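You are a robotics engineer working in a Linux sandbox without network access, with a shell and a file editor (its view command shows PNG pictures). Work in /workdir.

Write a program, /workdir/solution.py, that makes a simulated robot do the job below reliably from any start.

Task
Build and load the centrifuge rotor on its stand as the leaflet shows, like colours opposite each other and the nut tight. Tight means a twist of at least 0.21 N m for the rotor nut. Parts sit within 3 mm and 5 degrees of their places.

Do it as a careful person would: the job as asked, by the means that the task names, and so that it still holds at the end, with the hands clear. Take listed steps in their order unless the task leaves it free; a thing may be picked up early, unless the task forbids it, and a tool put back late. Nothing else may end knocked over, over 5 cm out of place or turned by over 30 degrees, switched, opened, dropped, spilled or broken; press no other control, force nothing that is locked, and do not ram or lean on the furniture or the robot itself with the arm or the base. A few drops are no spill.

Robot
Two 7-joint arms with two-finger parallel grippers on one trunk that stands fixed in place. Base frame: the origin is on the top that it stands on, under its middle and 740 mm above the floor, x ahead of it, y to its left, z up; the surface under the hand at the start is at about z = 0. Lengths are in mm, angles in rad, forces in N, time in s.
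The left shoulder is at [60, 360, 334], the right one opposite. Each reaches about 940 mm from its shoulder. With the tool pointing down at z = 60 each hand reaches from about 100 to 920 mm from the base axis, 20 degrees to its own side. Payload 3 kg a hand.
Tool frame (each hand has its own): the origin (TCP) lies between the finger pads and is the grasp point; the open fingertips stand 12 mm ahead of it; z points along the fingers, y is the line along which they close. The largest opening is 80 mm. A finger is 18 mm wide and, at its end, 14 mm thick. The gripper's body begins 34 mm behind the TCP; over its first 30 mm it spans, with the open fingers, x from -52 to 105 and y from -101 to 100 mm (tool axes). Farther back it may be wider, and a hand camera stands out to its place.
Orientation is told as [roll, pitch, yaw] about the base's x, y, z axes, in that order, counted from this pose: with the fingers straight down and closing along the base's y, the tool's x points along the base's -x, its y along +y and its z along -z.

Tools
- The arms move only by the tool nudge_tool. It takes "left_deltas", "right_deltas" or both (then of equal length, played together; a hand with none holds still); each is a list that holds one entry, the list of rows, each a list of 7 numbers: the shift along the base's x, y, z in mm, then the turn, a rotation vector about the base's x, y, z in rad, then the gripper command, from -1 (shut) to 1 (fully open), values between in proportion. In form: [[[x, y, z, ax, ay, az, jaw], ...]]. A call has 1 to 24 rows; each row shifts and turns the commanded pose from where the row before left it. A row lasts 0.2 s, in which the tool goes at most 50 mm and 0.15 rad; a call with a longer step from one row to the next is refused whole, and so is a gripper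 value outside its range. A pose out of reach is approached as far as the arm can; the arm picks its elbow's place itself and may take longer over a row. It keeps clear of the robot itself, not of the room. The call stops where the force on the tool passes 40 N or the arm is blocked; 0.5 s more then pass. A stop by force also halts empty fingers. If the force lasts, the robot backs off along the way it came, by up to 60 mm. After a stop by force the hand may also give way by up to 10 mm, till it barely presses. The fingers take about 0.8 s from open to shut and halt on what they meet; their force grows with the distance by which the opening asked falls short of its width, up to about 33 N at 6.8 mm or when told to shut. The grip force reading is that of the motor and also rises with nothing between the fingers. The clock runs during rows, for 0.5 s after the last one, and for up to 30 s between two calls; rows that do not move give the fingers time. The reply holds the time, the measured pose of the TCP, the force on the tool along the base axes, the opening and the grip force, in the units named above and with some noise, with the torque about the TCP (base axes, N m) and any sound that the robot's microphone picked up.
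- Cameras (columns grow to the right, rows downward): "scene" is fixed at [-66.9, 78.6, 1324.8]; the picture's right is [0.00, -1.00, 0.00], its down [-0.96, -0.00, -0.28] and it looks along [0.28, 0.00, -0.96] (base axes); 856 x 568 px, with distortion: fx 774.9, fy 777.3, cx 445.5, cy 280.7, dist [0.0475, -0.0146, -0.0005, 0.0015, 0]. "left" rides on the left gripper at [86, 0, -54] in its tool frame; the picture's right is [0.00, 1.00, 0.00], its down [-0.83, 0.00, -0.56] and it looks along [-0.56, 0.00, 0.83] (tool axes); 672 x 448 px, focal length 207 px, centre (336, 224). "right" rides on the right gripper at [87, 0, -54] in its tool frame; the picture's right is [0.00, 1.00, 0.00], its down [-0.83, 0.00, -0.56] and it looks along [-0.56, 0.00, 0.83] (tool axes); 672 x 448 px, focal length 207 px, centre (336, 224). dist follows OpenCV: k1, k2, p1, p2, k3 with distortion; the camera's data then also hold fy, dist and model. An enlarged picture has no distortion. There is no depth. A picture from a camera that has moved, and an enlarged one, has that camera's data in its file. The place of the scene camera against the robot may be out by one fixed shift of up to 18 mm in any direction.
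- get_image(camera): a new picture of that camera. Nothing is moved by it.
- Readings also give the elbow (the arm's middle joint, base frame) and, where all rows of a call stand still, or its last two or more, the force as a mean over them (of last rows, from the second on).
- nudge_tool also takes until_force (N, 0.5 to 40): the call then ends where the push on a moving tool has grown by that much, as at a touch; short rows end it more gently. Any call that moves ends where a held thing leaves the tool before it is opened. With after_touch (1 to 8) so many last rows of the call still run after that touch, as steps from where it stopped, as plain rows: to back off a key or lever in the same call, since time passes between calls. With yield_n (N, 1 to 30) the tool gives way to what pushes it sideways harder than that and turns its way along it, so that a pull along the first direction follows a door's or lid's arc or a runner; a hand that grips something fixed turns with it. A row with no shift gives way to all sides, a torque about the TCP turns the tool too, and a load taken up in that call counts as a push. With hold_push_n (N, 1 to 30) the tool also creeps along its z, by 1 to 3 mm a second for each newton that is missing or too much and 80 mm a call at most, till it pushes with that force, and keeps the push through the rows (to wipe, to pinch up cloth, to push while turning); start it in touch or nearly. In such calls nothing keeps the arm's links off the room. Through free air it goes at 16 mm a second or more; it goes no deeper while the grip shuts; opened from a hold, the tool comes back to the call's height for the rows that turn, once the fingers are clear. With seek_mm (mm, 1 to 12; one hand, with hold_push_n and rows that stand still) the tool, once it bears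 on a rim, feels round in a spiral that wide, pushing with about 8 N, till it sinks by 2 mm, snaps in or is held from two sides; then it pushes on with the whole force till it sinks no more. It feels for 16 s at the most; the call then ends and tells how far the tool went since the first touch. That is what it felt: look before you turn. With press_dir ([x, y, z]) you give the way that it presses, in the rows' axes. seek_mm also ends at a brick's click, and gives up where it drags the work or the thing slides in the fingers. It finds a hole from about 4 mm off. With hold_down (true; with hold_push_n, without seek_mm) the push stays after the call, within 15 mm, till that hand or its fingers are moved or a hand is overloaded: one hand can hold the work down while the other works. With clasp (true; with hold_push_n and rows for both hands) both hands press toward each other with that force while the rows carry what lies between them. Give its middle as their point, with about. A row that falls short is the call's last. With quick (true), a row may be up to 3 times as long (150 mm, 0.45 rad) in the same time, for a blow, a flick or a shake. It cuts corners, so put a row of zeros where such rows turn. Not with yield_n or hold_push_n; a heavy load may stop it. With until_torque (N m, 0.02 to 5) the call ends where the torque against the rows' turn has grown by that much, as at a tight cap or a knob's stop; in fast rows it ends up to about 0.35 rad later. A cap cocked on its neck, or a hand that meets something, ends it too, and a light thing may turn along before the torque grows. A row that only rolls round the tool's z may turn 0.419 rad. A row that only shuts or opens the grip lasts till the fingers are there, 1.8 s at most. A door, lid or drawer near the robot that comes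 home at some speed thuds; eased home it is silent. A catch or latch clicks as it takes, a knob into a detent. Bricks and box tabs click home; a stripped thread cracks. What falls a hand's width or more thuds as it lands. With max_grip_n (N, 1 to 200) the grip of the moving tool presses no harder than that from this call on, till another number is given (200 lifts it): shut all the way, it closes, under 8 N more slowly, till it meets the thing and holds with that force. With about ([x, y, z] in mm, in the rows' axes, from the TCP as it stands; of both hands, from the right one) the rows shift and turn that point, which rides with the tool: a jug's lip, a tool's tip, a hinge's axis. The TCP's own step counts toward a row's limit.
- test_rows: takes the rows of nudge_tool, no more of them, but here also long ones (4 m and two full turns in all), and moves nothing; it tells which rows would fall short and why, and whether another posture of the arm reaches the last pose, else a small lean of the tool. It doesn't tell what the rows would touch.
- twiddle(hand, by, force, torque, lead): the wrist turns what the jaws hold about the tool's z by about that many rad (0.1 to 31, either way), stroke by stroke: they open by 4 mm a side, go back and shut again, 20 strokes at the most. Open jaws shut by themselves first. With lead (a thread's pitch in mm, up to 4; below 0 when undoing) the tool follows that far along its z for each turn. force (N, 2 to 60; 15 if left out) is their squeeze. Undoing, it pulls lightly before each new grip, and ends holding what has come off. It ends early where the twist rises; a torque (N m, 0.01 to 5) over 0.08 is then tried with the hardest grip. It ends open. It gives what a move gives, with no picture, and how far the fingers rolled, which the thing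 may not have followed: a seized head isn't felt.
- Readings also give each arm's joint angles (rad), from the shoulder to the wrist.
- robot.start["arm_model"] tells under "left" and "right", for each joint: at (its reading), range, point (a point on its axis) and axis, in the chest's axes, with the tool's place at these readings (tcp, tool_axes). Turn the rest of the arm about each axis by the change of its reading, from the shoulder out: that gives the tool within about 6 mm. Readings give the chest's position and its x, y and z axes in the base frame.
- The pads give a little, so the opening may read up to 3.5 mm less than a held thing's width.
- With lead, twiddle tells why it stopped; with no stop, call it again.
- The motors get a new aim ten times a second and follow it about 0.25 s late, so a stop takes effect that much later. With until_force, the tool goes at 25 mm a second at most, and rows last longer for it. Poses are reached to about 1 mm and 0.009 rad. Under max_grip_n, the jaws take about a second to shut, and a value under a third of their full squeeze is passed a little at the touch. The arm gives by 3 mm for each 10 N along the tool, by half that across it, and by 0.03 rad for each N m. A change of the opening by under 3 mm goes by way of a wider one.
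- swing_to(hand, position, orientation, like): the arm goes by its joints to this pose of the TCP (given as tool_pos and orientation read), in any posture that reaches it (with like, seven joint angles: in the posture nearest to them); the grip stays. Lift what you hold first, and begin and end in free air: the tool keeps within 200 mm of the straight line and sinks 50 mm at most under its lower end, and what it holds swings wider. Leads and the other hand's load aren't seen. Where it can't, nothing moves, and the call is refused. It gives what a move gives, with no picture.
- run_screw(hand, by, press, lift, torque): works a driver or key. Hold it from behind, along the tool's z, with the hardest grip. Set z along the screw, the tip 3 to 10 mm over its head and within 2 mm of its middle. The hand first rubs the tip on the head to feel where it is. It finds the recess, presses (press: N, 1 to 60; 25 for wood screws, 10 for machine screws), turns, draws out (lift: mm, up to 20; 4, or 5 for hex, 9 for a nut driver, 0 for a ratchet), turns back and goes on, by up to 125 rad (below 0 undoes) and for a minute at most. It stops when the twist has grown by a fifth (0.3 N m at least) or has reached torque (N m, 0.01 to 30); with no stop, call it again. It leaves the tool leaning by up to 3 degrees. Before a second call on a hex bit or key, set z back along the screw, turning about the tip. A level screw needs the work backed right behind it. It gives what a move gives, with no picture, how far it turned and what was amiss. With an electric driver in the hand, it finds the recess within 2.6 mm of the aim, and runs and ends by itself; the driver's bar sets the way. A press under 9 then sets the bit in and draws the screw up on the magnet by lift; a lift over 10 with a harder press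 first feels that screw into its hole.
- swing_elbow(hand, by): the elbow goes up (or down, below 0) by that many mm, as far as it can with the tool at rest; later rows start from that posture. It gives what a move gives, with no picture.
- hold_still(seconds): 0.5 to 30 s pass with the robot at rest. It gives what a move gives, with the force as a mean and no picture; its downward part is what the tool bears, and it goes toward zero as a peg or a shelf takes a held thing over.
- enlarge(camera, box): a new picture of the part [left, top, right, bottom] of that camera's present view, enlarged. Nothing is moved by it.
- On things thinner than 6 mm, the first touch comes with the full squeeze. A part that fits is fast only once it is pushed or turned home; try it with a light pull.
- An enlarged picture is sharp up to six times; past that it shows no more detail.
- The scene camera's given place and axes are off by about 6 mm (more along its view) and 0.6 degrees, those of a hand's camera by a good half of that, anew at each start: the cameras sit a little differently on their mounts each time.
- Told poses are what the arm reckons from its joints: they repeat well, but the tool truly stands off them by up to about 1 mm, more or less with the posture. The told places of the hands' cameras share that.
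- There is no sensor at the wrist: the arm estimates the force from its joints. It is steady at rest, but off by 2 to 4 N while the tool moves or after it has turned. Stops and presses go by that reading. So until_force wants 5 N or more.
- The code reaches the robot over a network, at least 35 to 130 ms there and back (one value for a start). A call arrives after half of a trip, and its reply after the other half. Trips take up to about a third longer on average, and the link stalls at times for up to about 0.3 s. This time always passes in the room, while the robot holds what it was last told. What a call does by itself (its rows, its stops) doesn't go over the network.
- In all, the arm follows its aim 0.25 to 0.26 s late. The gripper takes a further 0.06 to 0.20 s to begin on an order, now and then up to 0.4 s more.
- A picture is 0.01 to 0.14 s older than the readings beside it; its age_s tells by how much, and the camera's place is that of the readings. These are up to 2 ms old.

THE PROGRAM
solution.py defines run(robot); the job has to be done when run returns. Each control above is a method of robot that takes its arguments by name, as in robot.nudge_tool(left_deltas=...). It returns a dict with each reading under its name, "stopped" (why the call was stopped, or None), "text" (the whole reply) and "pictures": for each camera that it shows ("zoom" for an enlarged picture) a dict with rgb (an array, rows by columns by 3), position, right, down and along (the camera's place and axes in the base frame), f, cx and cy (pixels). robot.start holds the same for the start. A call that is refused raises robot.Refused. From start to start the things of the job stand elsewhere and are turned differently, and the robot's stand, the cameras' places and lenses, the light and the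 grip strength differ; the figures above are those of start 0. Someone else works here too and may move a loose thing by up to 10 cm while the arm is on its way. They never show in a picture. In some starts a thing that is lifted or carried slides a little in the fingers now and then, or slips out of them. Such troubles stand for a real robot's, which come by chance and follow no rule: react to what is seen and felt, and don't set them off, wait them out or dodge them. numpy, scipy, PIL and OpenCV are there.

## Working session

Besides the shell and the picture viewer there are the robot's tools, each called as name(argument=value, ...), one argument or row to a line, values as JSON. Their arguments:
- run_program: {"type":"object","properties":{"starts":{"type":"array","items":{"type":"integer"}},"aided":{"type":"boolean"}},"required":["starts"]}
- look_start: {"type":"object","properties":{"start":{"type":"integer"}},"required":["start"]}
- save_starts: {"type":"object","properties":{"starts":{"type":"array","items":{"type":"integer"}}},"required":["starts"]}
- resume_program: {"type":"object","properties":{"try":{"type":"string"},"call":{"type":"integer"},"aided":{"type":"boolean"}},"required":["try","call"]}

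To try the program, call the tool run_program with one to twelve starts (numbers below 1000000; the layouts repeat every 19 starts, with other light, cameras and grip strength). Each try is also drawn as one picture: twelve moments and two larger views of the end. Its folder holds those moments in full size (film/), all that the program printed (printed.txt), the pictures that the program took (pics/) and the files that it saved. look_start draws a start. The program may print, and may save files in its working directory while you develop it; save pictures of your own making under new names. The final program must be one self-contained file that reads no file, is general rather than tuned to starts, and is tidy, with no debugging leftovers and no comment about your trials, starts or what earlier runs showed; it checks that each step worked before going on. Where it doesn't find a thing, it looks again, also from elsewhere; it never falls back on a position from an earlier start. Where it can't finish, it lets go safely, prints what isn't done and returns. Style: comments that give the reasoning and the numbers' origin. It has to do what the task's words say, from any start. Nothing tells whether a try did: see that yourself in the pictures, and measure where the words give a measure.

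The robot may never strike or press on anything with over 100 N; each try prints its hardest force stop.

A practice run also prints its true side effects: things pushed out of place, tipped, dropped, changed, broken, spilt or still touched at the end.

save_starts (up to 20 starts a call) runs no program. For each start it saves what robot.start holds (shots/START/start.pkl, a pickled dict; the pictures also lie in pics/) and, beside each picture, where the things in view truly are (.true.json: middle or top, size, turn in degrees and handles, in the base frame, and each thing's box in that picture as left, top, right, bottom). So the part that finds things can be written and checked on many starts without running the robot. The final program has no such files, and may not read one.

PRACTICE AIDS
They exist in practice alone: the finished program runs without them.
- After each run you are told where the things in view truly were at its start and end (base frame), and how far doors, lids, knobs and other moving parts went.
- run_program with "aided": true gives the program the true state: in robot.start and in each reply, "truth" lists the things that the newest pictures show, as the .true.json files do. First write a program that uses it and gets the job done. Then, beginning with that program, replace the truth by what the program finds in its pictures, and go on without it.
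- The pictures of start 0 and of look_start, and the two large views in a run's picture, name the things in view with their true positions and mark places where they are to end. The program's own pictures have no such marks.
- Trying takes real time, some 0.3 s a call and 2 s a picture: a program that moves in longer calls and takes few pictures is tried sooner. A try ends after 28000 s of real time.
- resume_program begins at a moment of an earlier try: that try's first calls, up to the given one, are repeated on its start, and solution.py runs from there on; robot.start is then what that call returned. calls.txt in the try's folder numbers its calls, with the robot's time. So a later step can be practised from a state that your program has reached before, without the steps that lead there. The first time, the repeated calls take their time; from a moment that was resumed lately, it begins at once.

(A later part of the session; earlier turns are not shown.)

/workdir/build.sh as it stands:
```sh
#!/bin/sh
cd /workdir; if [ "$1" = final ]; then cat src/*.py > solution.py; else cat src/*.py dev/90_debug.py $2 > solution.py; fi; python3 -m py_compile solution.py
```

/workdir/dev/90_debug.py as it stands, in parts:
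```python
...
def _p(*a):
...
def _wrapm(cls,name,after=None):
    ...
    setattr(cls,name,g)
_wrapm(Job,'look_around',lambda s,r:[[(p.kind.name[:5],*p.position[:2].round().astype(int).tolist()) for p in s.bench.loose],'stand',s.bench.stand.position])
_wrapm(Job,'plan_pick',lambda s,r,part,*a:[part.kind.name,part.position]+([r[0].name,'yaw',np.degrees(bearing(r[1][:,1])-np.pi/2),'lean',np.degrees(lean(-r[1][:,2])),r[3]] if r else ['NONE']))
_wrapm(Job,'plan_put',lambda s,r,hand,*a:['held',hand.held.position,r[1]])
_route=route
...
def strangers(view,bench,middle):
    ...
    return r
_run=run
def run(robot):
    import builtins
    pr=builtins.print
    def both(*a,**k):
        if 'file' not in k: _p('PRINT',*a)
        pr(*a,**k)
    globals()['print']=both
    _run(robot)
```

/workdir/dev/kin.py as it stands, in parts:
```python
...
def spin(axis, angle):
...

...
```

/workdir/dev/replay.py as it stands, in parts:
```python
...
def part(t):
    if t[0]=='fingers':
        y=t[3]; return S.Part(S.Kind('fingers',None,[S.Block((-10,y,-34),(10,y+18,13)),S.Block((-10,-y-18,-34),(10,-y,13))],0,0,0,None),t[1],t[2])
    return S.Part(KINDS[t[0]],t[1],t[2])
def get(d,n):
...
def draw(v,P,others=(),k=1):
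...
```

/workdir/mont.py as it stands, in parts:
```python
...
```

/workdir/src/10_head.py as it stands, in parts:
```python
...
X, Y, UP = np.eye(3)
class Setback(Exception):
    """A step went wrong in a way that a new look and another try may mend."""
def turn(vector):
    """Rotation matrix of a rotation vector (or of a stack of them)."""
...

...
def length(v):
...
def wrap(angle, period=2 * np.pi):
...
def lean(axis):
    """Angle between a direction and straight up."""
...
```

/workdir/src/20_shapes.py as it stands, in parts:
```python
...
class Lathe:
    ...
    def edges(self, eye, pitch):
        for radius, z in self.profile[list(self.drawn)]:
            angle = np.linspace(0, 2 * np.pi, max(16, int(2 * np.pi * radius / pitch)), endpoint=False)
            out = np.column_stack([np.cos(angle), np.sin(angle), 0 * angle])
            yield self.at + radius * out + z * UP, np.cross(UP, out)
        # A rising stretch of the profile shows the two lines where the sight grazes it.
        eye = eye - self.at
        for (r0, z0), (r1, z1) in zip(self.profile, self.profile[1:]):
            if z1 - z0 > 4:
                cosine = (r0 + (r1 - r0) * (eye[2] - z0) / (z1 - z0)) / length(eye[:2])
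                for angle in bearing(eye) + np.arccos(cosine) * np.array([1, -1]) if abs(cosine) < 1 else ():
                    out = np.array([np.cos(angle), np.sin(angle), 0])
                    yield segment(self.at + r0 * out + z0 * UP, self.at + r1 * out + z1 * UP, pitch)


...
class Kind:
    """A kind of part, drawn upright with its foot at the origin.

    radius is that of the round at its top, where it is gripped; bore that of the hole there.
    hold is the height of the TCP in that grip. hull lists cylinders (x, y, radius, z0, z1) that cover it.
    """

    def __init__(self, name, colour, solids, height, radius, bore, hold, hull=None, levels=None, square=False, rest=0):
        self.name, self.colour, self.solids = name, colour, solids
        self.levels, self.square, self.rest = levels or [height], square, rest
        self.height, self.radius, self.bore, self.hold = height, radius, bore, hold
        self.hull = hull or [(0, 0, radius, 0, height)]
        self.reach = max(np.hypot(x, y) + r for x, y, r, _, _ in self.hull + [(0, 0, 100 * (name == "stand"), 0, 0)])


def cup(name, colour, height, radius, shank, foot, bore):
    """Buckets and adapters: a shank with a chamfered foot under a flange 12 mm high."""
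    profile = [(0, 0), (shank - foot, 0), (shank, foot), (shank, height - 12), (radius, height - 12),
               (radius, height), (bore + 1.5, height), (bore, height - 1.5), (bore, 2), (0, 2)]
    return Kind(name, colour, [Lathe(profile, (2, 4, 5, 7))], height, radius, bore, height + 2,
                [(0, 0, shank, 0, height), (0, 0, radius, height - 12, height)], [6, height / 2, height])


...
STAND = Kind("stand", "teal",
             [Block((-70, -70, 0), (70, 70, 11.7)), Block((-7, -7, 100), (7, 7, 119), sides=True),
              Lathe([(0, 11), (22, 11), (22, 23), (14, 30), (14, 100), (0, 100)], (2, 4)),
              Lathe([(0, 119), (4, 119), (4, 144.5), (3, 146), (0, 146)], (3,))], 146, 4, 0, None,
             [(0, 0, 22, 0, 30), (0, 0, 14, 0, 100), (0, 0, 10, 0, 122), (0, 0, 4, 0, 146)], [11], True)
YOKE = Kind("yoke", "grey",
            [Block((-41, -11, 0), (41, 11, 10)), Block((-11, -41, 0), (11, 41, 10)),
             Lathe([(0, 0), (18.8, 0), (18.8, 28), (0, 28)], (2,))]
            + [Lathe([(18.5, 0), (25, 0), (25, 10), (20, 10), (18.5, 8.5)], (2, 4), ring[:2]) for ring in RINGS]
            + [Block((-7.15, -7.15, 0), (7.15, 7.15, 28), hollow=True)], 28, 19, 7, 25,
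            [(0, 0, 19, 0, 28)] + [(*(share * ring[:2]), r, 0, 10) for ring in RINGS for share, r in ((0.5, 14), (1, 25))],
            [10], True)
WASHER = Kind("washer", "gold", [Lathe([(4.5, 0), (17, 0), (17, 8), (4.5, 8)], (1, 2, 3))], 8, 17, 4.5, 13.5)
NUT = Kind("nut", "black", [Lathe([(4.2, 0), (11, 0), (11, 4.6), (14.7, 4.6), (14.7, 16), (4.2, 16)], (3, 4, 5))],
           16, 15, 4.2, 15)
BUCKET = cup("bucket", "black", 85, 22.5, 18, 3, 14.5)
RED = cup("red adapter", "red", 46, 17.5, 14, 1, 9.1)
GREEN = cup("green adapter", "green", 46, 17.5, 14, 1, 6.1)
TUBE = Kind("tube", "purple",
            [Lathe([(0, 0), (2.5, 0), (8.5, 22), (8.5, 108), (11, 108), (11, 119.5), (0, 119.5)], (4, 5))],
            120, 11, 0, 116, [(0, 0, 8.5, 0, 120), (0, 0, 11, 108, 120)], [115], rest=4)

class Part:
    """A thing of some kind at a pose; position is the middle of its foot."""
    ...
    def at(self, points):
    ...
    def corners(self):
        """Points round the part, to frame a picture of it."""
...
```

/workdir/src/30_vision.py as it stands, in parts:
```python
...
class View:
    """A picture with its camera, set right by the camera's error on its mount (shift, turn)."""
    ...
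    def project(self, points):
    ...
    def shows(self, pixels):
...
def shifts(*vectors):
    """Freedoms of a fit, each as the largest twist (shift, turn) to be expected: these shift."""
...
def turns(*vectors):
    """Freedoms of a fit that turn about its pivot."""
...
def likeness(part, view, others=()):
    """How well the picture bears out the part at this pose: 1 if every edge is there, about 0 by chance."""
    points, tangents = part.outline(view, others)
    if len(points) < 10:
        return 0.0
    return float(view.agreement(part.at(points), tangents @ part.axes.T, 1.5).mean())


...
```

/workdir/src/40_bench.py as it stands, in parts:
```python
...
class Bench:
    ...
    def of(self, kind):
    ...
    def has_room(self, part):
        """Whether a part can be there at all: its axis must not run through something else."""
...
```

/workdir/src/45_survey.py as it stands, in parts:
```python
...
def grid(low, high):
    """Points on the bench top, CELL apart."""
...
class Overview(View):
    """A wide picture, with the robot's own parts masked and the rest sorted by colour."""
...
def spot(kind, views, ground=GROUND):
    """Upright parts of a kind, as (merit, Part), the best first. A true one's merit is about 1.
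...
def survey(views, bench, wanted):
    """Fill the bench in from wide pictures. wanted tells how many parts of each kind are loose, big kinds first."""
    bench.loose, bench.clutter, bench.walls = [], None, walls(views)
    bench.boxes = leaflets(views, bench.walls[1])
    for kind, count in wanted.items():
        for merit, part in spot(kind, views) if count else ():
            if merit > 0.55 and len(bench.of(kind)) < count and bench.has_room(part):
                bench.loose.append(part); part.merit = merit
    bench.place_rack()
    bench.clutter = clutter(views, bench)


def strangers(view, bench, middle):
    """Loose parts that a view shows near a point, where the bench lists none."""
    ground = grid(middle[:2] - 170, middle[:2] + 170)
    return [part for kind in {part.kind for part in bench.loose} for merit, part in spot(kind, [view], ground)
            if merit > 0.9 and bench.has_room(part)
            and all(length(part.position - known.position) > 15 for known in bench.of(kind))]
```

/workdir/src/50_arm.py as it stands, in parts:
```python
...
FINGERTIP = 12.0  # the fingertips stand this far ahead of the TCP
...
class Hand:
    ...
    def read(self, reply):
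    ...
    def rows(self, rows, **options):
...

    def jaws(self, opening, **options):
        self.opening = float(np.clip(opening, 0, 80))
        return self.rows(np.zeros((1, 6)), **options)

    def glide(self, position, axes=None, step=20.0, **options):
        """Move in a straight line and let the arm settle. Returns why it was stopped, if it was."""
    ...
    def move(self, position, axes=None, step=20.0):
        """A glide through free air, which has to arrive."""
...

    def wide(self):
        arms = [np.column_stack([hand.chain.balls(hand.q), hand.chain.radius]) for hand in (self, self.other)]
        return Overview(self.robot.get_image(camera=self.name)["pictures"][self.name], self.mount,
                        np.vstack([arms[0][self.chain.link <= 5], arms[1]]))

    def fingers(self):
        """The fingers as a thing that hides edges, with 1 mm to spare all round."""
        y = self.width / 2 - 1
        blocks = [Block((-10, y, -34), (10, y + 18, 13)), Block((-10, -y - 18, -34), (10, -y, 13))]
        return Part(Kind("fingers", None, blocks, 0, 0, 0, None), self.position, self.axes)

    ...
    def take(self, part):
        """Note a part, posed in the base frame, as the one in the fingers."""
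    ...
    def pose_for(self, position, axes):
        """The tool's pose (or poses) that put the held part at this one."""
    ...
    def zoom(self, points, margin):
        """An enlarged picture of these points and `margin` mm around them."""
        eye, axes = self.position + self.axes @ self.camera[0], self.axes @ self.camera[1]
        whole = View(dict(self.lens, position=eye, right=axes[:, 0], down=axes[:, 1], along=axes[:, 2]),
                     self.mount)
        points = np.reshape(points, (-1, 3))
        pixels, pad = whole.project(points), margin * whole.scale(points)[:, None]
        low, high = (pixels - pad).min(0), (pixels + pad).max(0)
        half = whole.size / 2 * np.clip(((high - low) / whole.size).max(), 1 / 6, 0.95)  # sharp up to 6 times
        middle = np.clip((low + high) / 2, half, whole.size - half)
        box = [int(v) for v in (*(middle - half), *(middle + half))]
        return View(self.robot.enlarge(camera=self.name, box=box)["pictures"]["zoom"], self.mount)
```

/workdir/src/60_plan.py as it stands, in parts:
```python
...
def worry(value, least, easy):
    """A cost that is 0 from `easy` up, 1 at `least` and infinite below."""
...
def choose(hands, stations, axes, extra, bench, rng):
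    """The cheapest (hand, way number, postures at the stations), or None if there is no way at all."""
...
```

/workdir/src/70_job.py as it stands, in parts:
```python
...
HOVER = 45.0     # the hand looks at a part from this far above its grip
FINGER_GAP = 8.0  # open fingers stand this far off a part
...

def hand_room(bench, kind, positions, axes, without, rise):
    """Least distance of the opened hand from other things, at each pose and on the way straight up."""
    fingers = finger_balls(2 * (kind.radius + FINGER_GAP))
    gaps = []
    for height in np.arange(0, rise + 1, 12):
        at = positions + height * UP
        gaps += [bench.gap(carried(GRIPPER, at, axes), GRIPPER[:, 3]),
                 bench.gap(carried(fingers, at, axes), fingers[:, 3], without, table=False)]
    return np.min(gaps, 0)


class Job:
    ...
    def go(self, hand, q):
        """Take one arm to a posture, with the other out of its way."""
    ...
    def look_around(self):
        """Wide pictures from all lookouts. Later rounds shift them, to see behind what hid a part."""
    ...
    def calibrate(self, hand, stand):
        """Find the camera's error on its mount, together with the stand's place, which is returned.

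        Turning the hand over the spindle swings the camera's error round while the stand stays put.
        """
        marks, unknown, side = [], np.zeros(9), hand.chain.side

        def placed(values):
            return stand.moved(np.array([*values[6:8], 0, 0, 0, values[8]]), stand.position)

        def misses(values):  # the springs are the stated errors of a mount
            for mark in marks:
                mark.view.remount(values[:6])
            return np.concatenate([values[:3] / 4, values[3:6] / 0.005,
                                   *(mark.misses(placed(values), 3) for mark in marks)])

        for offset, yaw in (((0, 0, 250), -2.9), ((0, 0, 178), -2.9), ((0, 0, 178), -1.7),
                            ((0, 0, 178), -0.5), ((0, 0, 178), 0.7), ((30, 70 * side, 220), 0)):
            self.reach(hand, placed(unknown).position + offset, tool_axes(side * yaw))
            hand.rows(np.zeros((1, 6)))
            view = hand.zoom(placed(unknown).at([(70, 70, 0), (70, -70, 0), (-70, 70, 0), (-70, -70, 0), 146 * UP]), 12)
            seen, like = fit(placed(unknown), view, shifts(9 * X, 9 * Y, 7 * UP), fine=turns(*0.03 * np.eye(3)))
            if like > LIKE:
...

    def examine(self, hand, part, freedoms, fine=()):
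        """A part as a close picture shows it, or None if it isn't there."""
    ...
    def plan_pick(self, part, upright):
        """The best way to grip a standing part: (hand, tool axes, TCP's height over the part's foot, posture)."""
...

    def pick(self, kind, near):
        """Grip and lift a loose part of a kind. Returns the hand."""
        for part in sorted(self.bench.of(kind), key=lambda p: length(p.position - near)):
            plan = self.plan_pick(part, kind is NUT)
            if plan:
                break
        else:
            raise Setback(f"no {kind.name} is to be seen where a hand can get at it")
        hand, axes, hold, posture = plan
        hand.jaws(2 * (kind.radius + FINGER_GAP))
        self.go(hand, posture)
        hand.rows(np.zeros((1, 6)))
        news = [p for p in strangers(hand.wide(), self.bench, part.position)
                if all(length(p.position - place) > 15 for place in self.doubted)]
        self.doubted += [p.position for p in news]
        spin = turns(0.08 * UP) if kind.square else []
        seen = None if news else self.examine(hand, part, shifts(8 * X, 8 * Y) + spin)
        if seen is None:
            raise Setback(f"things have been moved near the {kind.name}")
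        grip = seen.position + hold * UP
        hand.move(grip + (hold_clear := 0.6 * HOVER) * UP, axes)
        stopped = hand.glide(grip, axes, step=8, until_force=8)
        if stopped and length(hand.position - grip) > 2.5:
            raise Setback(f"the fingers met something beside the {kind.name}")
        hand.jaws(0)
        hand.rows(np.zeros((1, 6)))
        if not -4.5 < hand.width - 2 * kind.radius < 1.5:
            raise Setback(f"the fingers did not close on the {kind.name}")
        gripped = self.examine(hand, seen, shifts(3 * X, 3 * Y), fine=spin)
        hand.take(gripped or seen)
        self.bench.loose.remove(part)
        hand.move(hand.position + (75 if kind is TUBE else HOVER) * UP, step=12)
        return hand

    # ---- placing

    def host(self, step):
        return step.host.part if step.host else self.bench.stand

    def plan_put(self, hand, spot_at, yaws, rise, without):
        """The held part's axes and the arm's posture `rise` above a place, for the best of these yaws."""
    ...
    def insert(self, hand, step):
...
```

```bash
cd /workdir; ls runs/016_start19 runs/016_start19/* | head -120; cat runs/016_start19/log.txt 2>/dev/null | cut -c1-220; ls start0 start0/*
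```

```text
runs/016_start19/calls.txt
runs/016_start19/film.png
runs/016_start19/fit001.jpg
runs/016_start19/fit001.pkl
runs/016_start19/fit002.jpg
runs/016_start19/fit002.pkl
runs/016_start19/fit003.jpg
runs/016_start19/fit003.pkl
runs/016_start19/fit004.jpg
runs/016_start19/fit004.pkl
runs/016_start19/fit005.jpg
runs/016_start19/fit005.pkl
runs/016_start19/fit006.jpg
runs/016_start19/fit006.pkl
runs/016_start19/fit007.jpg
runs/016_start19/fit007.pkl
runs/016_start19/fit008.jpg
runs/016_start19/fit008.pkl
runs/016_start19/fit009.jpg
runs/016_start19/fit009.pkl
runs/016_start19/fit010.jpg
runs/016_start19/fit010.pkl
runs/016_start19/fit011.jpg
runs/016_start19/fit011.pkl
runs/016_start19/fit012.jpg
runs/016_start19/fit012.pkl
runs/016_start19/fit013.jpg
runs/016_start19/fit013.pkl
runs/016_start19/fit014.jpg
runs/016_start19/fit014.pkl
runs/016_start19/fit015.jpg
runs/016_start19/fit015.pkl
runs/016_start19/fit016.jpg
runs/016_start19/fit016.pkl
runs/016_start19/fit017.jpg
runs/016_start19/fit017.pkl
runs/016_start19/fit018.jpg
runs/016_start19/fit018.pkl
runs/016_start19/fit019.jpg
runs/016_start19/fit019.pkl
runs/016_start19/fit020.jpg
runs/016_start19/fit020.pkl
runs/016_start19/fit021.jpg
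runs/016_start19/fit021.pkl
runs/016_start19/fit022.jpg
runs/016_start19/fit022.pkl
runs/016_start19/fit023.jpg
runs/016_start19/fit023.pkl
runs/016_start19/fit024.jpg
runs/016_start19/fit024.pkl
runs/016_start19/fit025.jpg
runs/016_start19/fit025.pkl
runs/016_start19/fit026.jpg
runs/016_start19/fit026.pkl
runs/016_start19/log.txt
runs/016_start19/printed.txt
runs/016_start19/solution.py
runs/016_start19/str012.jpg

runs/016_start19:
calls.txt
film
film.png
fit001.jpg
fit001.pkl
fit002.jpg
fit002.pkl
fit003.jpg
fit003.pkl
fit004.jpg
fit004.pkl
fit005.jpg
fit005.pkl
fit006.jpg
fit006.pkl
fit007.jpg
fit007.pkl
fit008.jpg
fit008.pkl
fit009.jpg
fit009.pkl
fit010.jpg
fit010.pkl
fit011.jpg
fit011.pkl
fit012.jpg
fit012.pkl
fit013.jpg
fit013.pkl
fit014.jpg
fit014.pkl
fit015.jpg
fit015.pkl
fit016.jpg
fit016.pkl
fit017.jpg
fit017.pkl
fit018.jpg
fit018.pkl
fit019.jpg
fit019.pkl
fit020.jpg
fit020.pkl
fit021.jpg
fit021.pkl
fit022.jpg
fit022.pkl
fit023.jpg
fit023.pkl
fit024.jpg
fit024.pkl
fit025.jpg
fit025.pkl
fit026.jpg
fit026.pkl
log.txt
pics
printed.txt
solution.py
str012.jpg
[1]   glide left at [468.5, 258.9, 330.1] miss [-0.2, -0.1, 0.1] rot 0 F [0.6, -0.1, -1.7] w 79.9
[2]   glide right at [639.5, -122.0, 330.2] miss [-0.2, -0.2, 0.2] rot 0 F [-0.5, -1.1, -0.6] w 79.9
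[117] look_around [('yoke', 301, 298), ('bucke', 129, -61), ('bucke', 437, -188), ('bucke', 403, -31), ('bucke', 521, -189), ('tube', 469, 333), ('tube', 482, 287), ('red a', 284, -57), ('red a', 493, 8), ('green', 159, 
[117] plan_pick yoke [300.9, 297.7, 0.0] right yaw 75.0 lean 0.0 [1.22, 0.8, 0.0, 1.56, 0.0, 0.77, -0.09] cpu 0.28
[141]   strangers [('yoke', [270.0, 381.0, 0.0])]
[141] PRINT SETBACK things have been moved near the yoke
[194] look_around [('yoke', 301, 297), ('bucke', 129, -61), ('bucke', 403, -32), ('bucke', 437, -188), ('bucke', 521, -189), ('tube', 469, 333), ('tube', 482, 287), ('red a', 284, -57), ('red a', 493, 8), ('green', 250, 
[194] plan_pick yoke [301.19, 297.39, 0.0] right yaw 75.0 lean 0.0 [1.22, 0.8, 0.0, 1.56, 0.0, 0.77, -0.09] cpu 0.46
[217]   fit 13 yoke 0.66 top [301.99, 297.73, 28.0] d [0.8, 0.34, 0.0] turn [0.0, 0.0, -0.48]
[223]   glide right at [301.9, 297.5, 52.0] miss [-0.09, -0.23, 0.0] rot [0.04, -0.31, -0.11] F [1.1, 0.2, 7.0] w 54.0
[225]   glide right at [301.3, 297.6, 25.8] miss [-0.69, -0.13, 0.8] rot [-0.19, 0.17, -0.0] F [1.3, -1.2, -0.2] w 54.0
[228]   fit 14 yoke 0.59 top [301.88, 297.72, 28.0] d [-0.11, -0.01, -0.0] turn [0.0, 0.0, -0.09]
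[230]   glide right at [301.3, 298.0, 69.9] miss [0.0, 0.4, -0.9] rot 0 F [0.7, 1.0, -6.9] w 37.1
[230] plan_put held [-0.37, -0.58, 25.8] [0.97, 0.19, 0.0, 2.23, -0.0, 0.73, -0.75] cpu 0.02
[235]   fit 15 yoke 0.57 top [365.69, 90.98, 191.47] d [0.12, 0.53, -0.83] turn [-0.06, -0.01, 0.0]
[235]   fit 16 stand 0.6 top [366.22, 90.17, 146.0] d [0.39, -0.43, 0.0] turn [0.0, 0.0, 0.01]
[238]   glide right at [365.9, 89.6, 179.5] miss [0.15, -0.22, -0.3] rot [0.36, -0.06, 0.34] F [1.3, -0.4, -2.9] w 37.1
[239]   glide right at [365.9, 90.1, 174.2] miss [0.15, 0.28, -0.6] rot [-0.34, 0.35, -0.18] F [1.2, 1.8, -3.5] w 37.1
[242]   glide right at [365.7, 90.6, 125.8] miss [-0.05, 0.78, 0.7] rot [-0.15, -0.14, -0.18] F [0.0, -2.8, -0.2] w 37.1
[245]   glide right at [365.3, 90.0, 155.2] miss [-0.4, -0.5, -0.6] rot 0 F [0.1, -1.8, -1.6] w 54.0
[245]   fit 17 yoke 0.61 top [366.26, 90.76, 127.08] d [0.03, 0.59, -0.92] turn [0.0, 0.0, 0.0]
[245] plan_pick washer [525.24, 401.99, 0.0] left yaw -90.0 lean 0.0 [-0.09, 0.34, -0.0, 2.49, 0.0, 0.31, -1.66] cpu 0.16
[258]   fit 18 washer 0.69 top [525.14, 401.47, 8.0] d [-0.1, -0.51, 0.0] turn [0.0, 0.0, 0.0]
[260]   glide left at [524.8, 401.5, 40.0] miss [-0.34, 0.03, -0.5] rot [0.4, -0.17, -0.01] F [-2.0, -0.5, 0.2] w 50.0
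[262]   glide left at [525.0, 401.7, 13.3] miss [-0.14, 0.23, -0.2] rot [-0.17, 0.11, 0.1] F [-0.6, 1.3, 1.3] w 50.0
[265]   fit 19 washer 0.51 top [525.31, 401.7, 8.0] d [0.17, 0.22, 0.0] turn [0.0, 0.0, 0.0]
[267]   glide left at [525.0, 401.2, 58.4] miss [0.0, -0.5, 0.0] rot 0 F [-0.2, -1.1, -0.5] w 33.1
[267] plan_put held [0.03, 0.33, 13.4] [0.72, -0.14, -0.0, 2.69, 0.0, 0.58, -0.06] cpu 0.05
[274]   fit 20 washer 0.67 top [367.9, 89.34, 171.06] d [2.07, -0.89, -1.34] turn [-0.07, -0.07, -0.0]
[274]   fit 21 yoke 0.63 top [365.6, 91.92, 128.0] d [-0.62, 1.75, 0.0] turn [0.0, 0.0, -0.2]
[276]   glide left at [364.1, 92.1, 168.6] miss [0.78, -0.49, -0.15] rot [0.13, -0.19, 0.07] F [0.2, 0.3, -0.1] w 33.1
[277]   glide left at [362.7, 93.0, 163.1] miss [-0.62, 0.41, -0.65] rot [-0.52, 0.21, 0.12] F [0.8, 0.7, 0.9] w 33.1
[279]   STOP left stopped in row 5 (left hand): the force on the tool changed by as much as was asked; the commanded pose now lies on the row's line, as far along as the tool got [363.2, 92.6, 159.5] F [0.0, -0.9, -2.0] 
[279]   glide left at [363.2, 92.6, 159.5] miss [-0.12, 0.01, 17.45] rot [-0.31, 0.09, 0.12] F [0.0, -0.9, -2.0] w 33.1
[281]   glide left at [363.0, 92.9, 189.5] miss [-0.1, 0.2, 0.1] rot 0 F [0.6, -0.3, -2.0] w 50.0
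[281]   fit 22 washer 0.32 top [363.12, 94.02, 137.96] d [-2.48, 2.1, 1.96] turn [0.0, 0.0, 0.0]
[281] plan_pick nut [476.77, 180.43, 0.0] left yaw -135.0 lean 0.0 [0.41, 0.31, -0.0, 2.54, 0.0, 0.3, -1.95] cpu 0.23
[290]   fit 23 nut 0.4 top [476.75, 181.52, 16.0] d [-0.02, 1.08, 0.0] turn [0.0, 0.0, 0.0]
[292]   glide left at [476.4, 181.5, 42.2] miss [-0.35, -0.02, 0.2] rot [-0.36, -0.04, 0.07] F [-0.4, 0.0, 1.0] w 46.1
[294]   glide left at [476.9, 181.7, 14.9] miss [0.15, 0.18, -0.1] rot [0.2, 0.2, 0.01] F [-0.1, 1.5, -0.9] w 46.1
[297]   fit 24 nut 0.37 top [476.11, 182.34, 16.0] d [-0.65, 0.82, 0.0] turn [0.0, 0.0, 0.0]
[299]   glide left at [476.8, 182.0, 60.2] miss [0.0, 0.3, 0.2] rot 0 F [-0.4, -0.7, -2.8] w 28.4
[299] plan_put held [-0.04, -0.86, 15.0] [0.72, -0.14, -0.0, 2.69, 0.01, 0.59, -0.07] cpu 0.04
[306]   fit 25 nut 0.39 top [368.8, 90.02, 179.1] d [2.53, -0.09, -1.2] turn [-0.41, -0.41, 0.01]
[306]   fit 26 yoke 0.62 top [365.63, 92.02, 128.0] d [-0.59, 1.85, 0.0] turn [0.0, 0.0, -0.22]
[308]   glide left at [365.2, 91.8, 175.6] miss [1.46, -1.0, 5.39] rot [-0.25, -0.4, -0.17] F [2.2, -1.6, 12.2] w 28.4
[308] PRINT SETBACK the left hand did not arrive (out of reach)
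start0:
pics

start0/pics:
000_left.json
000_left.png
000_right.json
000_right.png
000_scene.json
000_scene.png
```

View /workdir/start0/pics/000_scene.png

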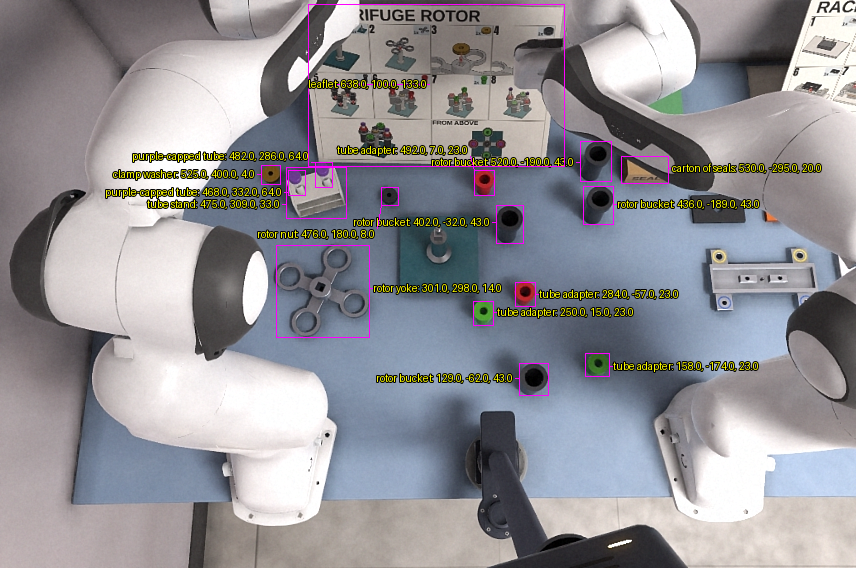

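```bash
cd /workdir; cat > dev/n1.py <<'E'
import sys; sys.path.insert(0,'dev')
from replay import *
d='runs/016_start19'
ims=[]
for n in (23,24,25,20):
    v,p,o,D,r=get(d,n)
    g=(np.clip(v.rgb/255.,0,1)**0.55*255).astype(np.uint8); v2=v.rgb; v.rgb=g
    ims.append(draw(v,r,o)); v.rgb=v2
cv2.imwrite('v/a.png',np.vstack([np.hstack(ims[:2]),np.hstack(ims[2:])]))
E
python3 dev/n1.py
```

```text
(no output)
```

View /workdir/v/a.png

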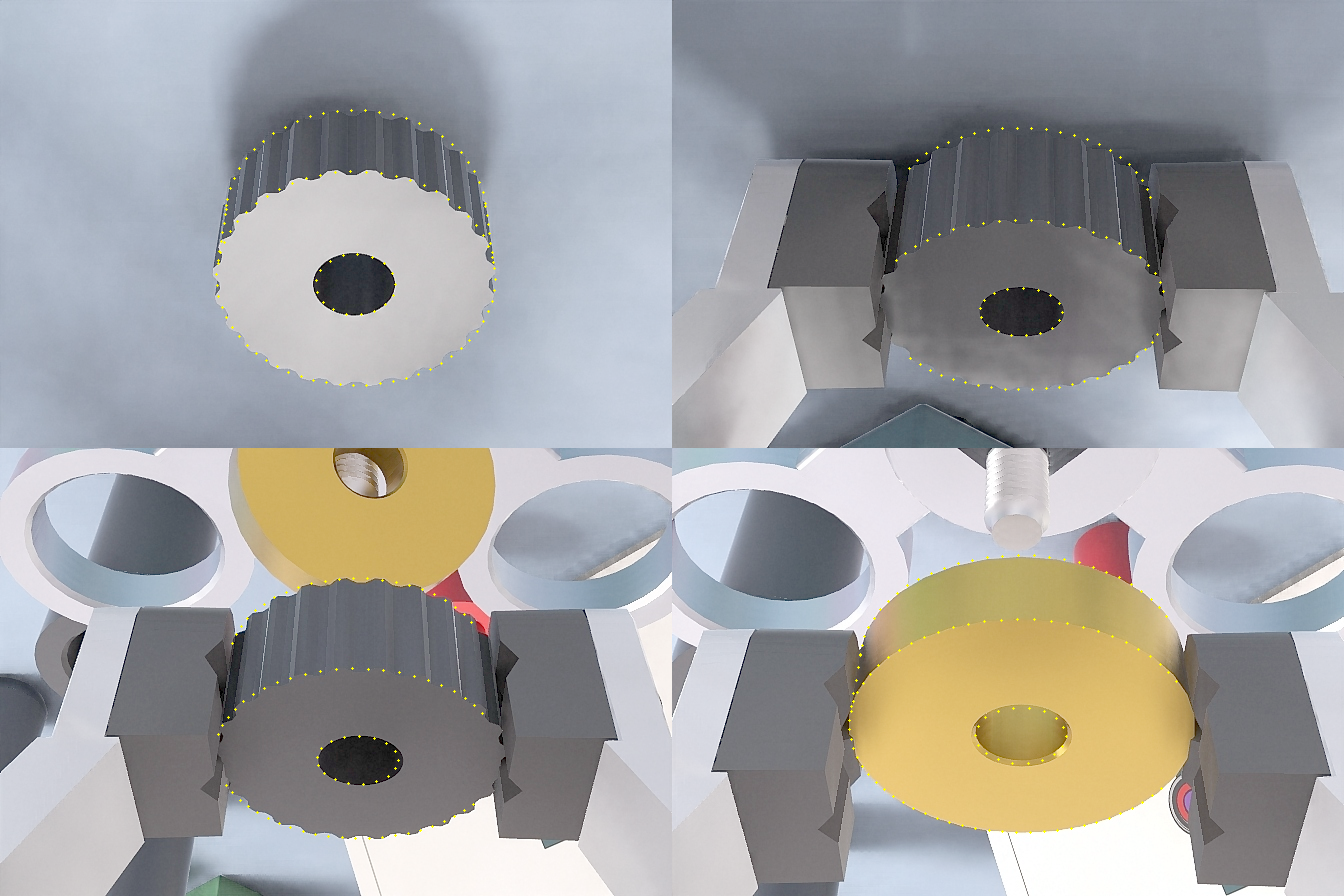

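```bash
cd /workdir; python3 - <<'E'
import re
def sub(f,a,b,c=1):
    s=open(f).read(); assert a in s,(f,a); open(f,'w').write(s.replace(a,b,c))
f='src/20_shapes.py'
sub(f,"max(16, int(2 * np.pi * radius / pitch))","max(32, int(2 * np.pi * radius / pitch))")
sub(f,'''    radius is that of the round at its top, where it is gripped; bore that of the hole there.
    hold is the height of the TCP in that grip. hull lists cylinders (x, y, radius, z0, z1) that cover it.
    """

    def __init__(self, name, colour, solids, height, radius, bore, hold, hull=None, levels=None, square=False, rest=0):
        self.name, self.colour, self.solids = name, colour, solids
        self.levels, self.square, self.rest = levels or [height], square, rest
        self.height, self.radius, self.bore, self.hold = height, radius, bore, hold
        self.hull = hull or [(0, 0, radius, 0, height)]
        self.reach = max(np.hypot(x, y) + r for x, y, r, _, _ in self.hull + [(0, 0, 100 * (name == "stand"), 0, 0)])
''','''    radius is that of the round at its top, where it is gripped, and hold the TCP's height in that
    grip. hull lists cylinders (x, y, radius, z0, z1) that cover it. levels are the heights at which
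    the survey looks for its colour, and rest is how far over the bench its foot is while loose.
    A square one fits in four turns only. crisp is the share of its outline that is as drawn.
    """

    def __init__(self, name, colour, solids, height, radius, hold=None, hull=None, levels=None,
                 rest=0, square=False, reach=None, crisp=1.0):
        self.name, self.colour, self.solids = name, colour, solids
        self.height, self.radius, self.hold = height, radius, hold
        self.hull, self.levels = hull or [(0, 0, radius, 0, height)], levels or [height]
        self.rest, self.square, self.reach, self.crisp = rest, square, reach or radius, crisp
''')
sub(f,"height, radius, bore, height + 2,\n","height, radius, height + 2,\n")
sub(f,"(70, 70, 11.7)","(70, 70, 10.9)")
sub(f,"(3,))], 146, 4, 0, None,","(3,))], 146, 4, None,")
sub(f,"(0, 0, 4, 0, 146)], [11], True)","(0, 0, 4, 0, 146)], [11],\n             square=True, reach=100)")
sub(f,"hollow=True)], 28, 19, 7, 25,","hollow=True)], 28, 19, 25,")
sub(f,"            [10], True)","            [10], square=True, reach=88)")
sub(f,"8, 17, 4.5, 13.5)","8, 17, 13.5)")
sub(f,"16, 15, 4.2, 15)","16, 15, 15, crisp=0.65)  # the knurl's flutes aren't drawn")
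sub(f,"120, 11, 0, 116,","120, 11, 116,")
f='src/30_vision.py'
sub(f,"1.5).mean())\n","1.5).mean()) / part.kind.crisp\n")
f='src/45_survey.py'
sub(f,"; part.merit = merit","")
sub(f,'''def strangers(view, bench, middle):
    """Loose parts that a view shows near a point, where the bench lists none."""
    ground = grid(middle[:2] - 170, middle[:2] + 170)
    return [part for kind in {part.kind for part in bench.loose} for merit, part in spot(kind, [view], ground)
            if merit > 0.9 and bench.has_room(part)
            and all(length(part.position - known.position) > 15 for known in bench.of(kind))]
''','''def strangers(view, bench, middle):
    """Loose parts that a view shows near a point, where the bench lists none."""
    ground = grid(middle[:2] - 170, middle[:2] + 170)
    return [part for kind in {part.kind for part in bench.loose} for merit, part in spot(kind, [view], ground)
            if merit > 0.9 and bench.has_room(part) and view.shows(view.project(part.corners())).mean() > 0.7
            and all(length(part.position - known.position) > 15 for known in bench.of(kind))]
''')
f='src/50_arm.py'
sub(f,"blocks, 0, 0, 0, None)","blocks, 0, 0)")
sub(f,'''        return Overview(self.robot.get_image(camera=self.name)["pictures"][self.name], self.mount,
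''','''        return Overview(self.placed(self.robot.get_image(camera=self.name)["pictures"][self.name]), self.mount,
''')
sub(f,'''    def wide(self):
''','''    def placed(self, picture):
        """The picture with its camera's place reckoned from the tool's.

        The told place is off by some 1.5 mm along the base's axes, which is no error of the mount.
        """
        return dict(picture, position=self.position + self.axes @ self.camera[0])

    def wide(self):
''')
sub(f,'''        eye, axes = self.position + self.axes @ self.camera[0], self.axes @ self.camera[1]
        whole = View(dict(self.lens, position=eye, right=axes[:, 0], down=axes[:, 1], along=axes[:, 2]),
                     self.mount)
''','''        right, down, along = (self.axes @ self.camera[1]).T
        whole = View(self.placed(dict(self.lens, right=right, down=down, along=along)), self.mount)
''')
sub(f,'''        return View(self.robot.enlarge(camera=self.name, box=box)["pictures"]["zoom"], self.mount)''','''        return View(self.placed(self.robot.enlarge(camera=self.name, box=box)["pictures"]["zoom"]), self.mount)''')
sub(f,'''    def jaws(self, opening, **options):
''','''    def rest(self):
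        """Let the arm settle, so that the readings hold for a picture taken next."""
        return self.rows(np.zeros((1, 6)))

    def jaws(self, opening, **options):
''')
sub('dev/replay.py',",0,0,0,None)",",0,0)")
E
python3 - <<'E'
s=open('/workdir/src/70_job.py').read()
i=s.index("    def pick(self, kind, near):")
s=s[:i]+'''    def pick(self, kind, near):
        """Grip and lift a loose part of a kind. Returns the hand."""
        for part in sorted(self.bench.of(kind), key=lambda p: length(p.position - near)):
            plan = self.plan_pick(part, kind is NUT)
            if plan:
                break
        else:
            raise Setback(f"no {kind.name} is to be seen where a hand can get at it")
        hand, axes, hold, posture = plan
        self.go(hand, posture)
        hand.jaws(2 * (kind.radius + FINGER_GAP))
        news = [p for p in strangers(hand.wide(), self.bench, part.position)
                if all(length(p.position - place) > 15 for place in self.doubted)]
        self.doubted += [p.position for p in news]
        seen = None if news else self.examine(hand, part, shifts(8 * X, 8 * Y) + spin(kind, 0.08))
        if seen is None:
            raise Setback(f"things have been moved near the {kind.name}")
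        grip = seen.position + hold * UP
        hand.move(grip + (kind.height - hold + FINGERTIP + 10) * UP, axes)
        stopped = hand.glide(grip, axes, step=8, until_force=8)
        if stopped and length(hand.position - grip) > 2.5:
            raise Setback(f"the fingers met something beside the {kind.name}")
        hand.jaws(0)
        if not -4.5 < hand.width - 2 * kind.radius < 1.5:
            raise Setback(f"the fingers did not close on the {kind.name}")
        hand.take(seen)
        self.bench.loose.remove(part)
        hand.move(hand.position + (75 if kind is TUBE else HOVER) * UP, step=12)
        self.feel_grip(hand)
        return hand

    def feel_grip(self, hand):
        if hand.width < 2 * hand.held.kind.radius - 9:
            name, hand.held = hand.held.kind.name, None
            raise Setback(f"the {name} has slipped out of the fingers")

    # ---- placing

    def host(self, step):
        return step.host.part if step.host else self.bench.stand

    def plan_put(self, hand, spot_at, yaws, rise, without):
        """The held part's axes and the arm's posture `rise` above a place, for the best of these yaws."""
        upright = turn(np.outer(yaws, UP))
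        positions, axes = hand.pose_for(spot_at, upright)
        extra = 4 * worry(hand_room(self.bench, hand.held.kind, positions, axes, without, rise), 2, 15)
        best = choose([hand], np.stack([positions + rise * UP, positions], 1), axes, extra, self.bench, self.rng)
        if best is None:
            raise Setback(f"the {hand.name} hand cannot put the {hand.held.kind.name} there")
        return upright[best[1]], best[2][0]

    def check_grip(self, hand):
        """Measure how the held part sits: it may have slid or swung between the pads."""
        self.feel_grip(hand)
        x, y, z = hand.axes.T
        load = hand.load()
        seen = self.examine(hand, load, shifts(3 * x, 1 * y, 5 * UP) + turns(0.1 * y), spin(load.kind, 0.03))
        if seen is None:
            raise Setback(f"the {load.kind.name} is not in the fingers as it was")
        hand.take(seen)

    def insert(self, hand, step):
        kind, host = step.kind, self.host(step)
        yaws = host.yaw + np.arange(4) * np.pi / 2 if kind.square else np.radians(np.arange(0, 360, 15))
        axes, posture = self.plan_put(hand, host.at(step.seat), yaws, step.entry + 18, [host])
        self.go(hand, posture)
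        hand.rest()
        self.check_grip(hand)
        seen = self.examine(hand, host, shifts(4 * X, 4 * Y), shifts(1.5 * UP) + spin(host.kind, 0.03))
        if seen is None:
            raise Setback(f"the {host.kind.name} is not in its place")
        seat, axes = seen.at(step.seat), turn((seen.yaw - host.yaw) * UP) @ axes
        position, tool = hand.pose_for(seat, axes)
        # Friction leaves the arm up to 1 mm off its aim, but alike as long as it keeps going one way.
        for height in step.entry + np.array([11, 8, 5, 2.5] if kind in (YOKE, WASHER, NUT) else [10, 4]):
            hand.move(position + height * UP, tool)
        down = hand.position - (hand.position[2] - position[2] + 0.7) * UP
        hand.glide(down, step=2.5 if step.entry < 20 else 5, until_force=10)
        return Part(kind, host.at(step.seat), axes), position

    def tighten(self, hand):
        for _ in range(3):
            reply = hand.read(self.robot.twiddle(hand=hand.name, by=31, force=15, torque=0.3, lead=1.25))
            print(reply["text"])
            if reply["stopped"]:
                break

    def let_go(self, hand):
        kind, hand.held = hand.held.kind, None
        hand.jaws(2 * (kind.radius + FINGER_GAP))
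        hand.move(hand.position + 30 * UP, step=12)

    def do(self, step):
        kind = step.kind
        hand = self.pick(kind, self.host(step).at(step.seat))
        goal, position = self.insert(hand, step)
        if kind is NUT:
            self.tighten(hand)
        elif hand.position[2] > position[2] + 3:
            raise Setback(f"the {kind.name} does not go in")
        self.let_go(hand)
        goal = Part(kind, goal.position, turn(wrap(goal.yaw, np.pi / 2) * kind.square * UP))
        seen = self.examine(hand, goal, shifts(3 * X, 3 * Y, 6 * UP))
        step.part = goal
        self.bench.fitted.append(goal)


def run(robot):
    job = Job(robot)
    for hand in job.hands:
        hand.move(hand.position + max(330 - hand.position[2], 5) * UP, step=40)
    job.look_around()
    work(job)


def work(job):
    for step in job.steps:
        for attempt in range(3 * (step.part is None)):
            try:
                job.do(step)
                break
            except Setback as setback:
                print("SETBACK", setback)
                if any(h.held for h in job.hands) or attempt == 2:
                    return
                job.look_around()
'''
s=s.replace('''def hand_room(''','''def spin(kind, angle):
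    """The freedom to turn about the upright, for the parts on which it shows."""
    return turns(angle * UP) if kind.square else []


def hand_room(''').replace("hand.rows(np.zeros((1, 6)))","hand.rest()")
open('/workdir/src/70_job.py','w').write(s)
d=open('/workdir/dev/90_debug.py').read()
d=d.replace('''_run=run
''','''_do=Job.do
_CALLS=[0]
class _Count:
    def __init__(s,r): s.r=r; s.start=r.start; s.Refused=r.Refused
    def __getattr__(s,n):
        f=getattr(s.r,n)
        def g(**k):
            r=f(**k); _CALLS[0]+=1
            for t in r.get('truth') or []:
                _ST.setdefault('seen',[]).append(t)
            return r
        return g
def _save(job,tag):
    import zlib
    c,job.bench.clutter=job.bench.clutter,None
    pl=lambda P:None if P is None else (P.kind.name,P.position,P.axes)
    _pk.dump(dict(stand=pl(job.bench.stand),loose=[pl(p) for p in job.bench.loose],steps=[pl(s.part) for s in job.steps],boxes=job.bench.boxes,walls=job.bench.walls,rack=job.bench.rack,
        mounts=[h.mount for h in job.hands],opening=[h.opening for h in job.hands],held=[pl(h.held) for h in job.hands],start=_ST['start']),open('state_%s.pkl'%tag,'wb'))
    job.bench.clutter=c
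def _dodo(self,step,*a):
    _p('STEP',self.steps.index(step),step.kind.name,'call',_CALLS[0]); _save(self,'%03d'%_CALLS[0])
    return _do(self,step,*a)
Job.do=_dodo
_RESUME=None
def _resume(robot):
    D=_pk.loads(_RESUME); now=robot.start; K={k.name:k for k in (STAND,YOKE,WASHER,NUT,BUCKET,RED,GREEN,TUBE)}
    mk=lambda t:None if t is None else Part(K[t[0]],t[1],t[2])
    _ST['start']=D['start']; robot.start=D['start']
    for p in robot.start['pictures'].values(): p['rgb']=np.zeros((*p['shape'],3),np.uint8)
    job=Job(robot); b=job.bench
    b.stand,b.loose,b.boxes,b.walls,b.rack=mk(D['stand']),[mk(t) for t in D['loose']],D['boxes'],D['walls'],D['rack']
    for s,t in zip(job.steps,D['steps']):
        s.part=mk(t)
        if t: b.fitted.append(s.part)
    for p in robot.start['pictures'].values(): p['rgb']=None
    for h,m,o,t in zip(job.hands,D['mounts'],D['opening'],D['held']):
        h.mount,h.opening,h.held=m,o,mk(t); h.lens=dict(h.lens,rgb=np.zeros((*h.lens['shape'],3),np.uint8))
    for h in job.hands: h.rest()
    return job
_run=run
''').replace('''    _run(robot)
''','''    robot=_Count(robot)
    if _RESUME: return globals().get('_experiment',work)(_resume(robot))
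    _ST['start']={k:v for k,v in robot.start.items() if k!='truth'}
    _ST['start']['pictures']={k:dict(v,rgb=None,shape=v['rgb'].shape[:2]) for k,v in robot.start['pictures'].items()}
    _run(robot)
''').replace("_wrapm(Job,'look_around',lambda s,r:[[","_wrapm(Job,'look_around',lambda s,r:['mounts',[np.round(h.mount*[1,1,1,1000,1000,1000],1).tolist() for h in s.hands],[")
d=d.replace("_wrapm(Job,'plan_put'","_wrapm(Job,'check_grip',lambda s,r,hand:['held',hand.held.position,'tilt',np.degrees(lean(hand.held.axes[:,2]*[1,1,-1]))])\n_wrapm(Job,'calibrate',lambda s,r,hand,*a:[hand.name,r.position,np.degrees(r.yaw)])\n_wrapm(Job,'plan_put'")
open('/workdir/dev/90_debug.py','w').write(d)
open('/workdir/res.sh','w').write('''#!/bin/sh
# res.sh state.pkl [experiment.py]
cd /workdir; python3 -c "
import base64,sys
open('/tmp/res.py','w').write('\\nimport base64\\n_RESUME=base64.b64decode(%r)\\n'%base64.b64encode(open('$1','rb').read())+(open('$2').read() if '$2' else ''))"
./build.sh dbg /tmp/res.py
''')
E
chmod +x res.sh; ./build.sh
```

```text
(no output)
```

run_program(
  starts=[19,23],
  aided=true,
)

```text
start 19: the program ran to its end; ended at 201 s after 136 calls; force stops 0; side effects: cr washer is still touched; picture: runs/017_start19/film.png
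truly, at the start (base frame, mm): rotor yoke middle [301.0, 298.0, 14.0], turned -114.0 degrees; clamp washer middle [525.0, 400.0, 4.0], turned -90.0 degrees; rotor bucket middle [402.0, -32.0, 43.0], turned -156.0 degrees; tube adapter middle [284.0, -57.0, 23.0], turned 170.0 degrees; rotor bucket middle [436.0, -189.0, 43.0], turned 171.0 degrees; tube adapter middle [158.0, -174.0, 23.0], turned -143.0 degrees; rotor bucket middle [520.0, -190.0, 43.0], turned -103.0 degrees; tube adapter middle [492.0, 7.0, 23.0], turned -15.0 degrees; rotor bucket middle [129.0, -62.0, 43.0], turned -133.0 degrees; tube adapter middle [250.0, 15.0, 23.0], turned 54.0 degrees; purple-capped tube middle [482.0, 286.0, 64.0], turned -74.0 degrees; purple-capped tube middle [468.0, 332.0, 64.0], turned -74.0 degrees; rotor nut middle [476.0, 180.0, 8.0], turned 93.0 degrees; tube stand middle [475.0, 309.0, 33.0], turned -74.0 degrees; leaflet middle [638.0, 100.0, 133.0], turned -92.0 degrees; carton of wipes middle [645.0, -290.0, 38.0], turned -90.0 degrees
truly, at the end (base frame, mm): rotor yoke middle [365.0, 90.0, 114.0], turned -90.0 degrees; clamp washer middle [364.0, 90.0, 137.0], turned -45.0 degrees; rotor bucket middle [402.0, -32.0, 43.0], turned -156.0 degrees; tube adapter middle [284.0, -57.0, 23.0], turned 170.0 degrees; rotor bucket middle [436.0, -189.0, 43.0], turned 171.0 degrees; tube adapter middle [158.0, -174.0, 23.0], turned -143.0 degrees; rotor bucket middle [520.0, -190.0, 43.0], turned -103.0 degrees; tube adapter middle [492.0, 7.0, 23.0], turned -15.0 degrees; rotor bucket middle [129.0, -62.0, 43.0], turned -133.0 degrees; tube adapter middle [250.0, 15.0, 23.0], turned 54.0 degrees; purple-capped tube middle [482.0, 286.0, 64.0], turned -74.0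 degrees; purple-capped tube middle [468.0, 332.0, 64.0], turned -74.0 degrees; rotor nut middle [476.0, 180.0, 8.0], turned 93.0 degrees; rotor stand middle [365.0, 90.0, 73.0], turned -90.0 degrees; tube stand middle [475.0, 309.0, 33.0], turned -74.0 degrees; leaflet middle [638.0, 100.0, 133.0], turned -92.0 degrees
SETBACK the washer does not go in

start 23: the program ran to its end; ended at 189 s after 134 calls; force stops 0; side effects: cr washer is still touched; picture: runs/017_start23/film.png
truly, at the start (base frame, mm): rotor yoke middle [309.0, 219.0, 14.0], turned 179.0 degrees; clamp washer middle [446.0, 192.0, 4.0], turned -14.0 degrees; rotor bucket middle [279.0, -128.0, 43.0], turned 115.0 degrees; tube adapter middle [211.0, -181.0, 23.0], turned 74.0 degrees; rotor bucket middle [286.0, -265.0, 43.0], turned -139.0 degrees; tube adapter middle [166.0, -117.0, 23.0], turned -173.0 degrees; rotor bucket middle [446.0, -258.0, 43.0], turned -45.0 degrees; tube adapter middle [494.0, 90.0, 23.0], turned 33.0 degrees; rotor bucket middle [218.0, -37.0, 43.0], turned -85.0 degrees; tube adapter middle [177.0, 98.0, 23.0], turned -28.0 degrees; purple-capped tube middle [484.0, 285.0, 64.0], turned -77.0 degrees; purple-capped tube middle [473.0, 332.0, 64.0], turned -77.0 degrees; rotor nut middle [356.0, 378.0, 8.0], turned -162.0 degrees; leaflet middle [639.0, 40.0, 133.0], turned -90.0 degrees; tube stand middle [478.0, 308.0, 33.0], turned -77.0 degrees; carton of wipes middle [645.0, -340.0, 38.0], turned -90.0 degrees
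truly, at the end (base frame, mm): rotor yoke middle [365.0, 40.0, 114.0], turned -180.0 degrees; clamp washer middle [365.0, 39.0, 137.0], turned -59.0 degrees; rotor bucket middle [279.0, -128.0, 43.0], turned 115.0 degrees; tube adapter middle [211.0, -181.0, 23.0], turned 74.0 degrees; rotor bucket middle [286.0, -265.0, 43.0], turned -139.0 degrees; tube adapter middle [166.0, -117.0, 23.0], turned -173.0 degrees; tube adapter middle [494.0, 90.0, 23.0], turned 33.0 degrees; rotor bucket middle [218.0, -37.0, 43.0], turned -85.0 degrees; tube adapter middle [177.0, 98.0, 23.0], turned -28.0 degrees; purple-capped tube middle [484.0, 285.0, 64.0], turned -77.0 degrees; purple-capped tube middle [473.0, 332.0, 64.0], turned -77.0 degrees; rotor nut middle [356.0, 378.0, 8.0], turned -162.0 degrees; rotor stand middle [365.0, 40.0, 73.0], turned -90.0 degrees; leaflet middle [639.0, 40.0, 133.0], turned -90.0 degrees; tube stand middle [478.0, 308.0, 33.0], turned -77.0 degrees
SETBACK the washer does not go in
```

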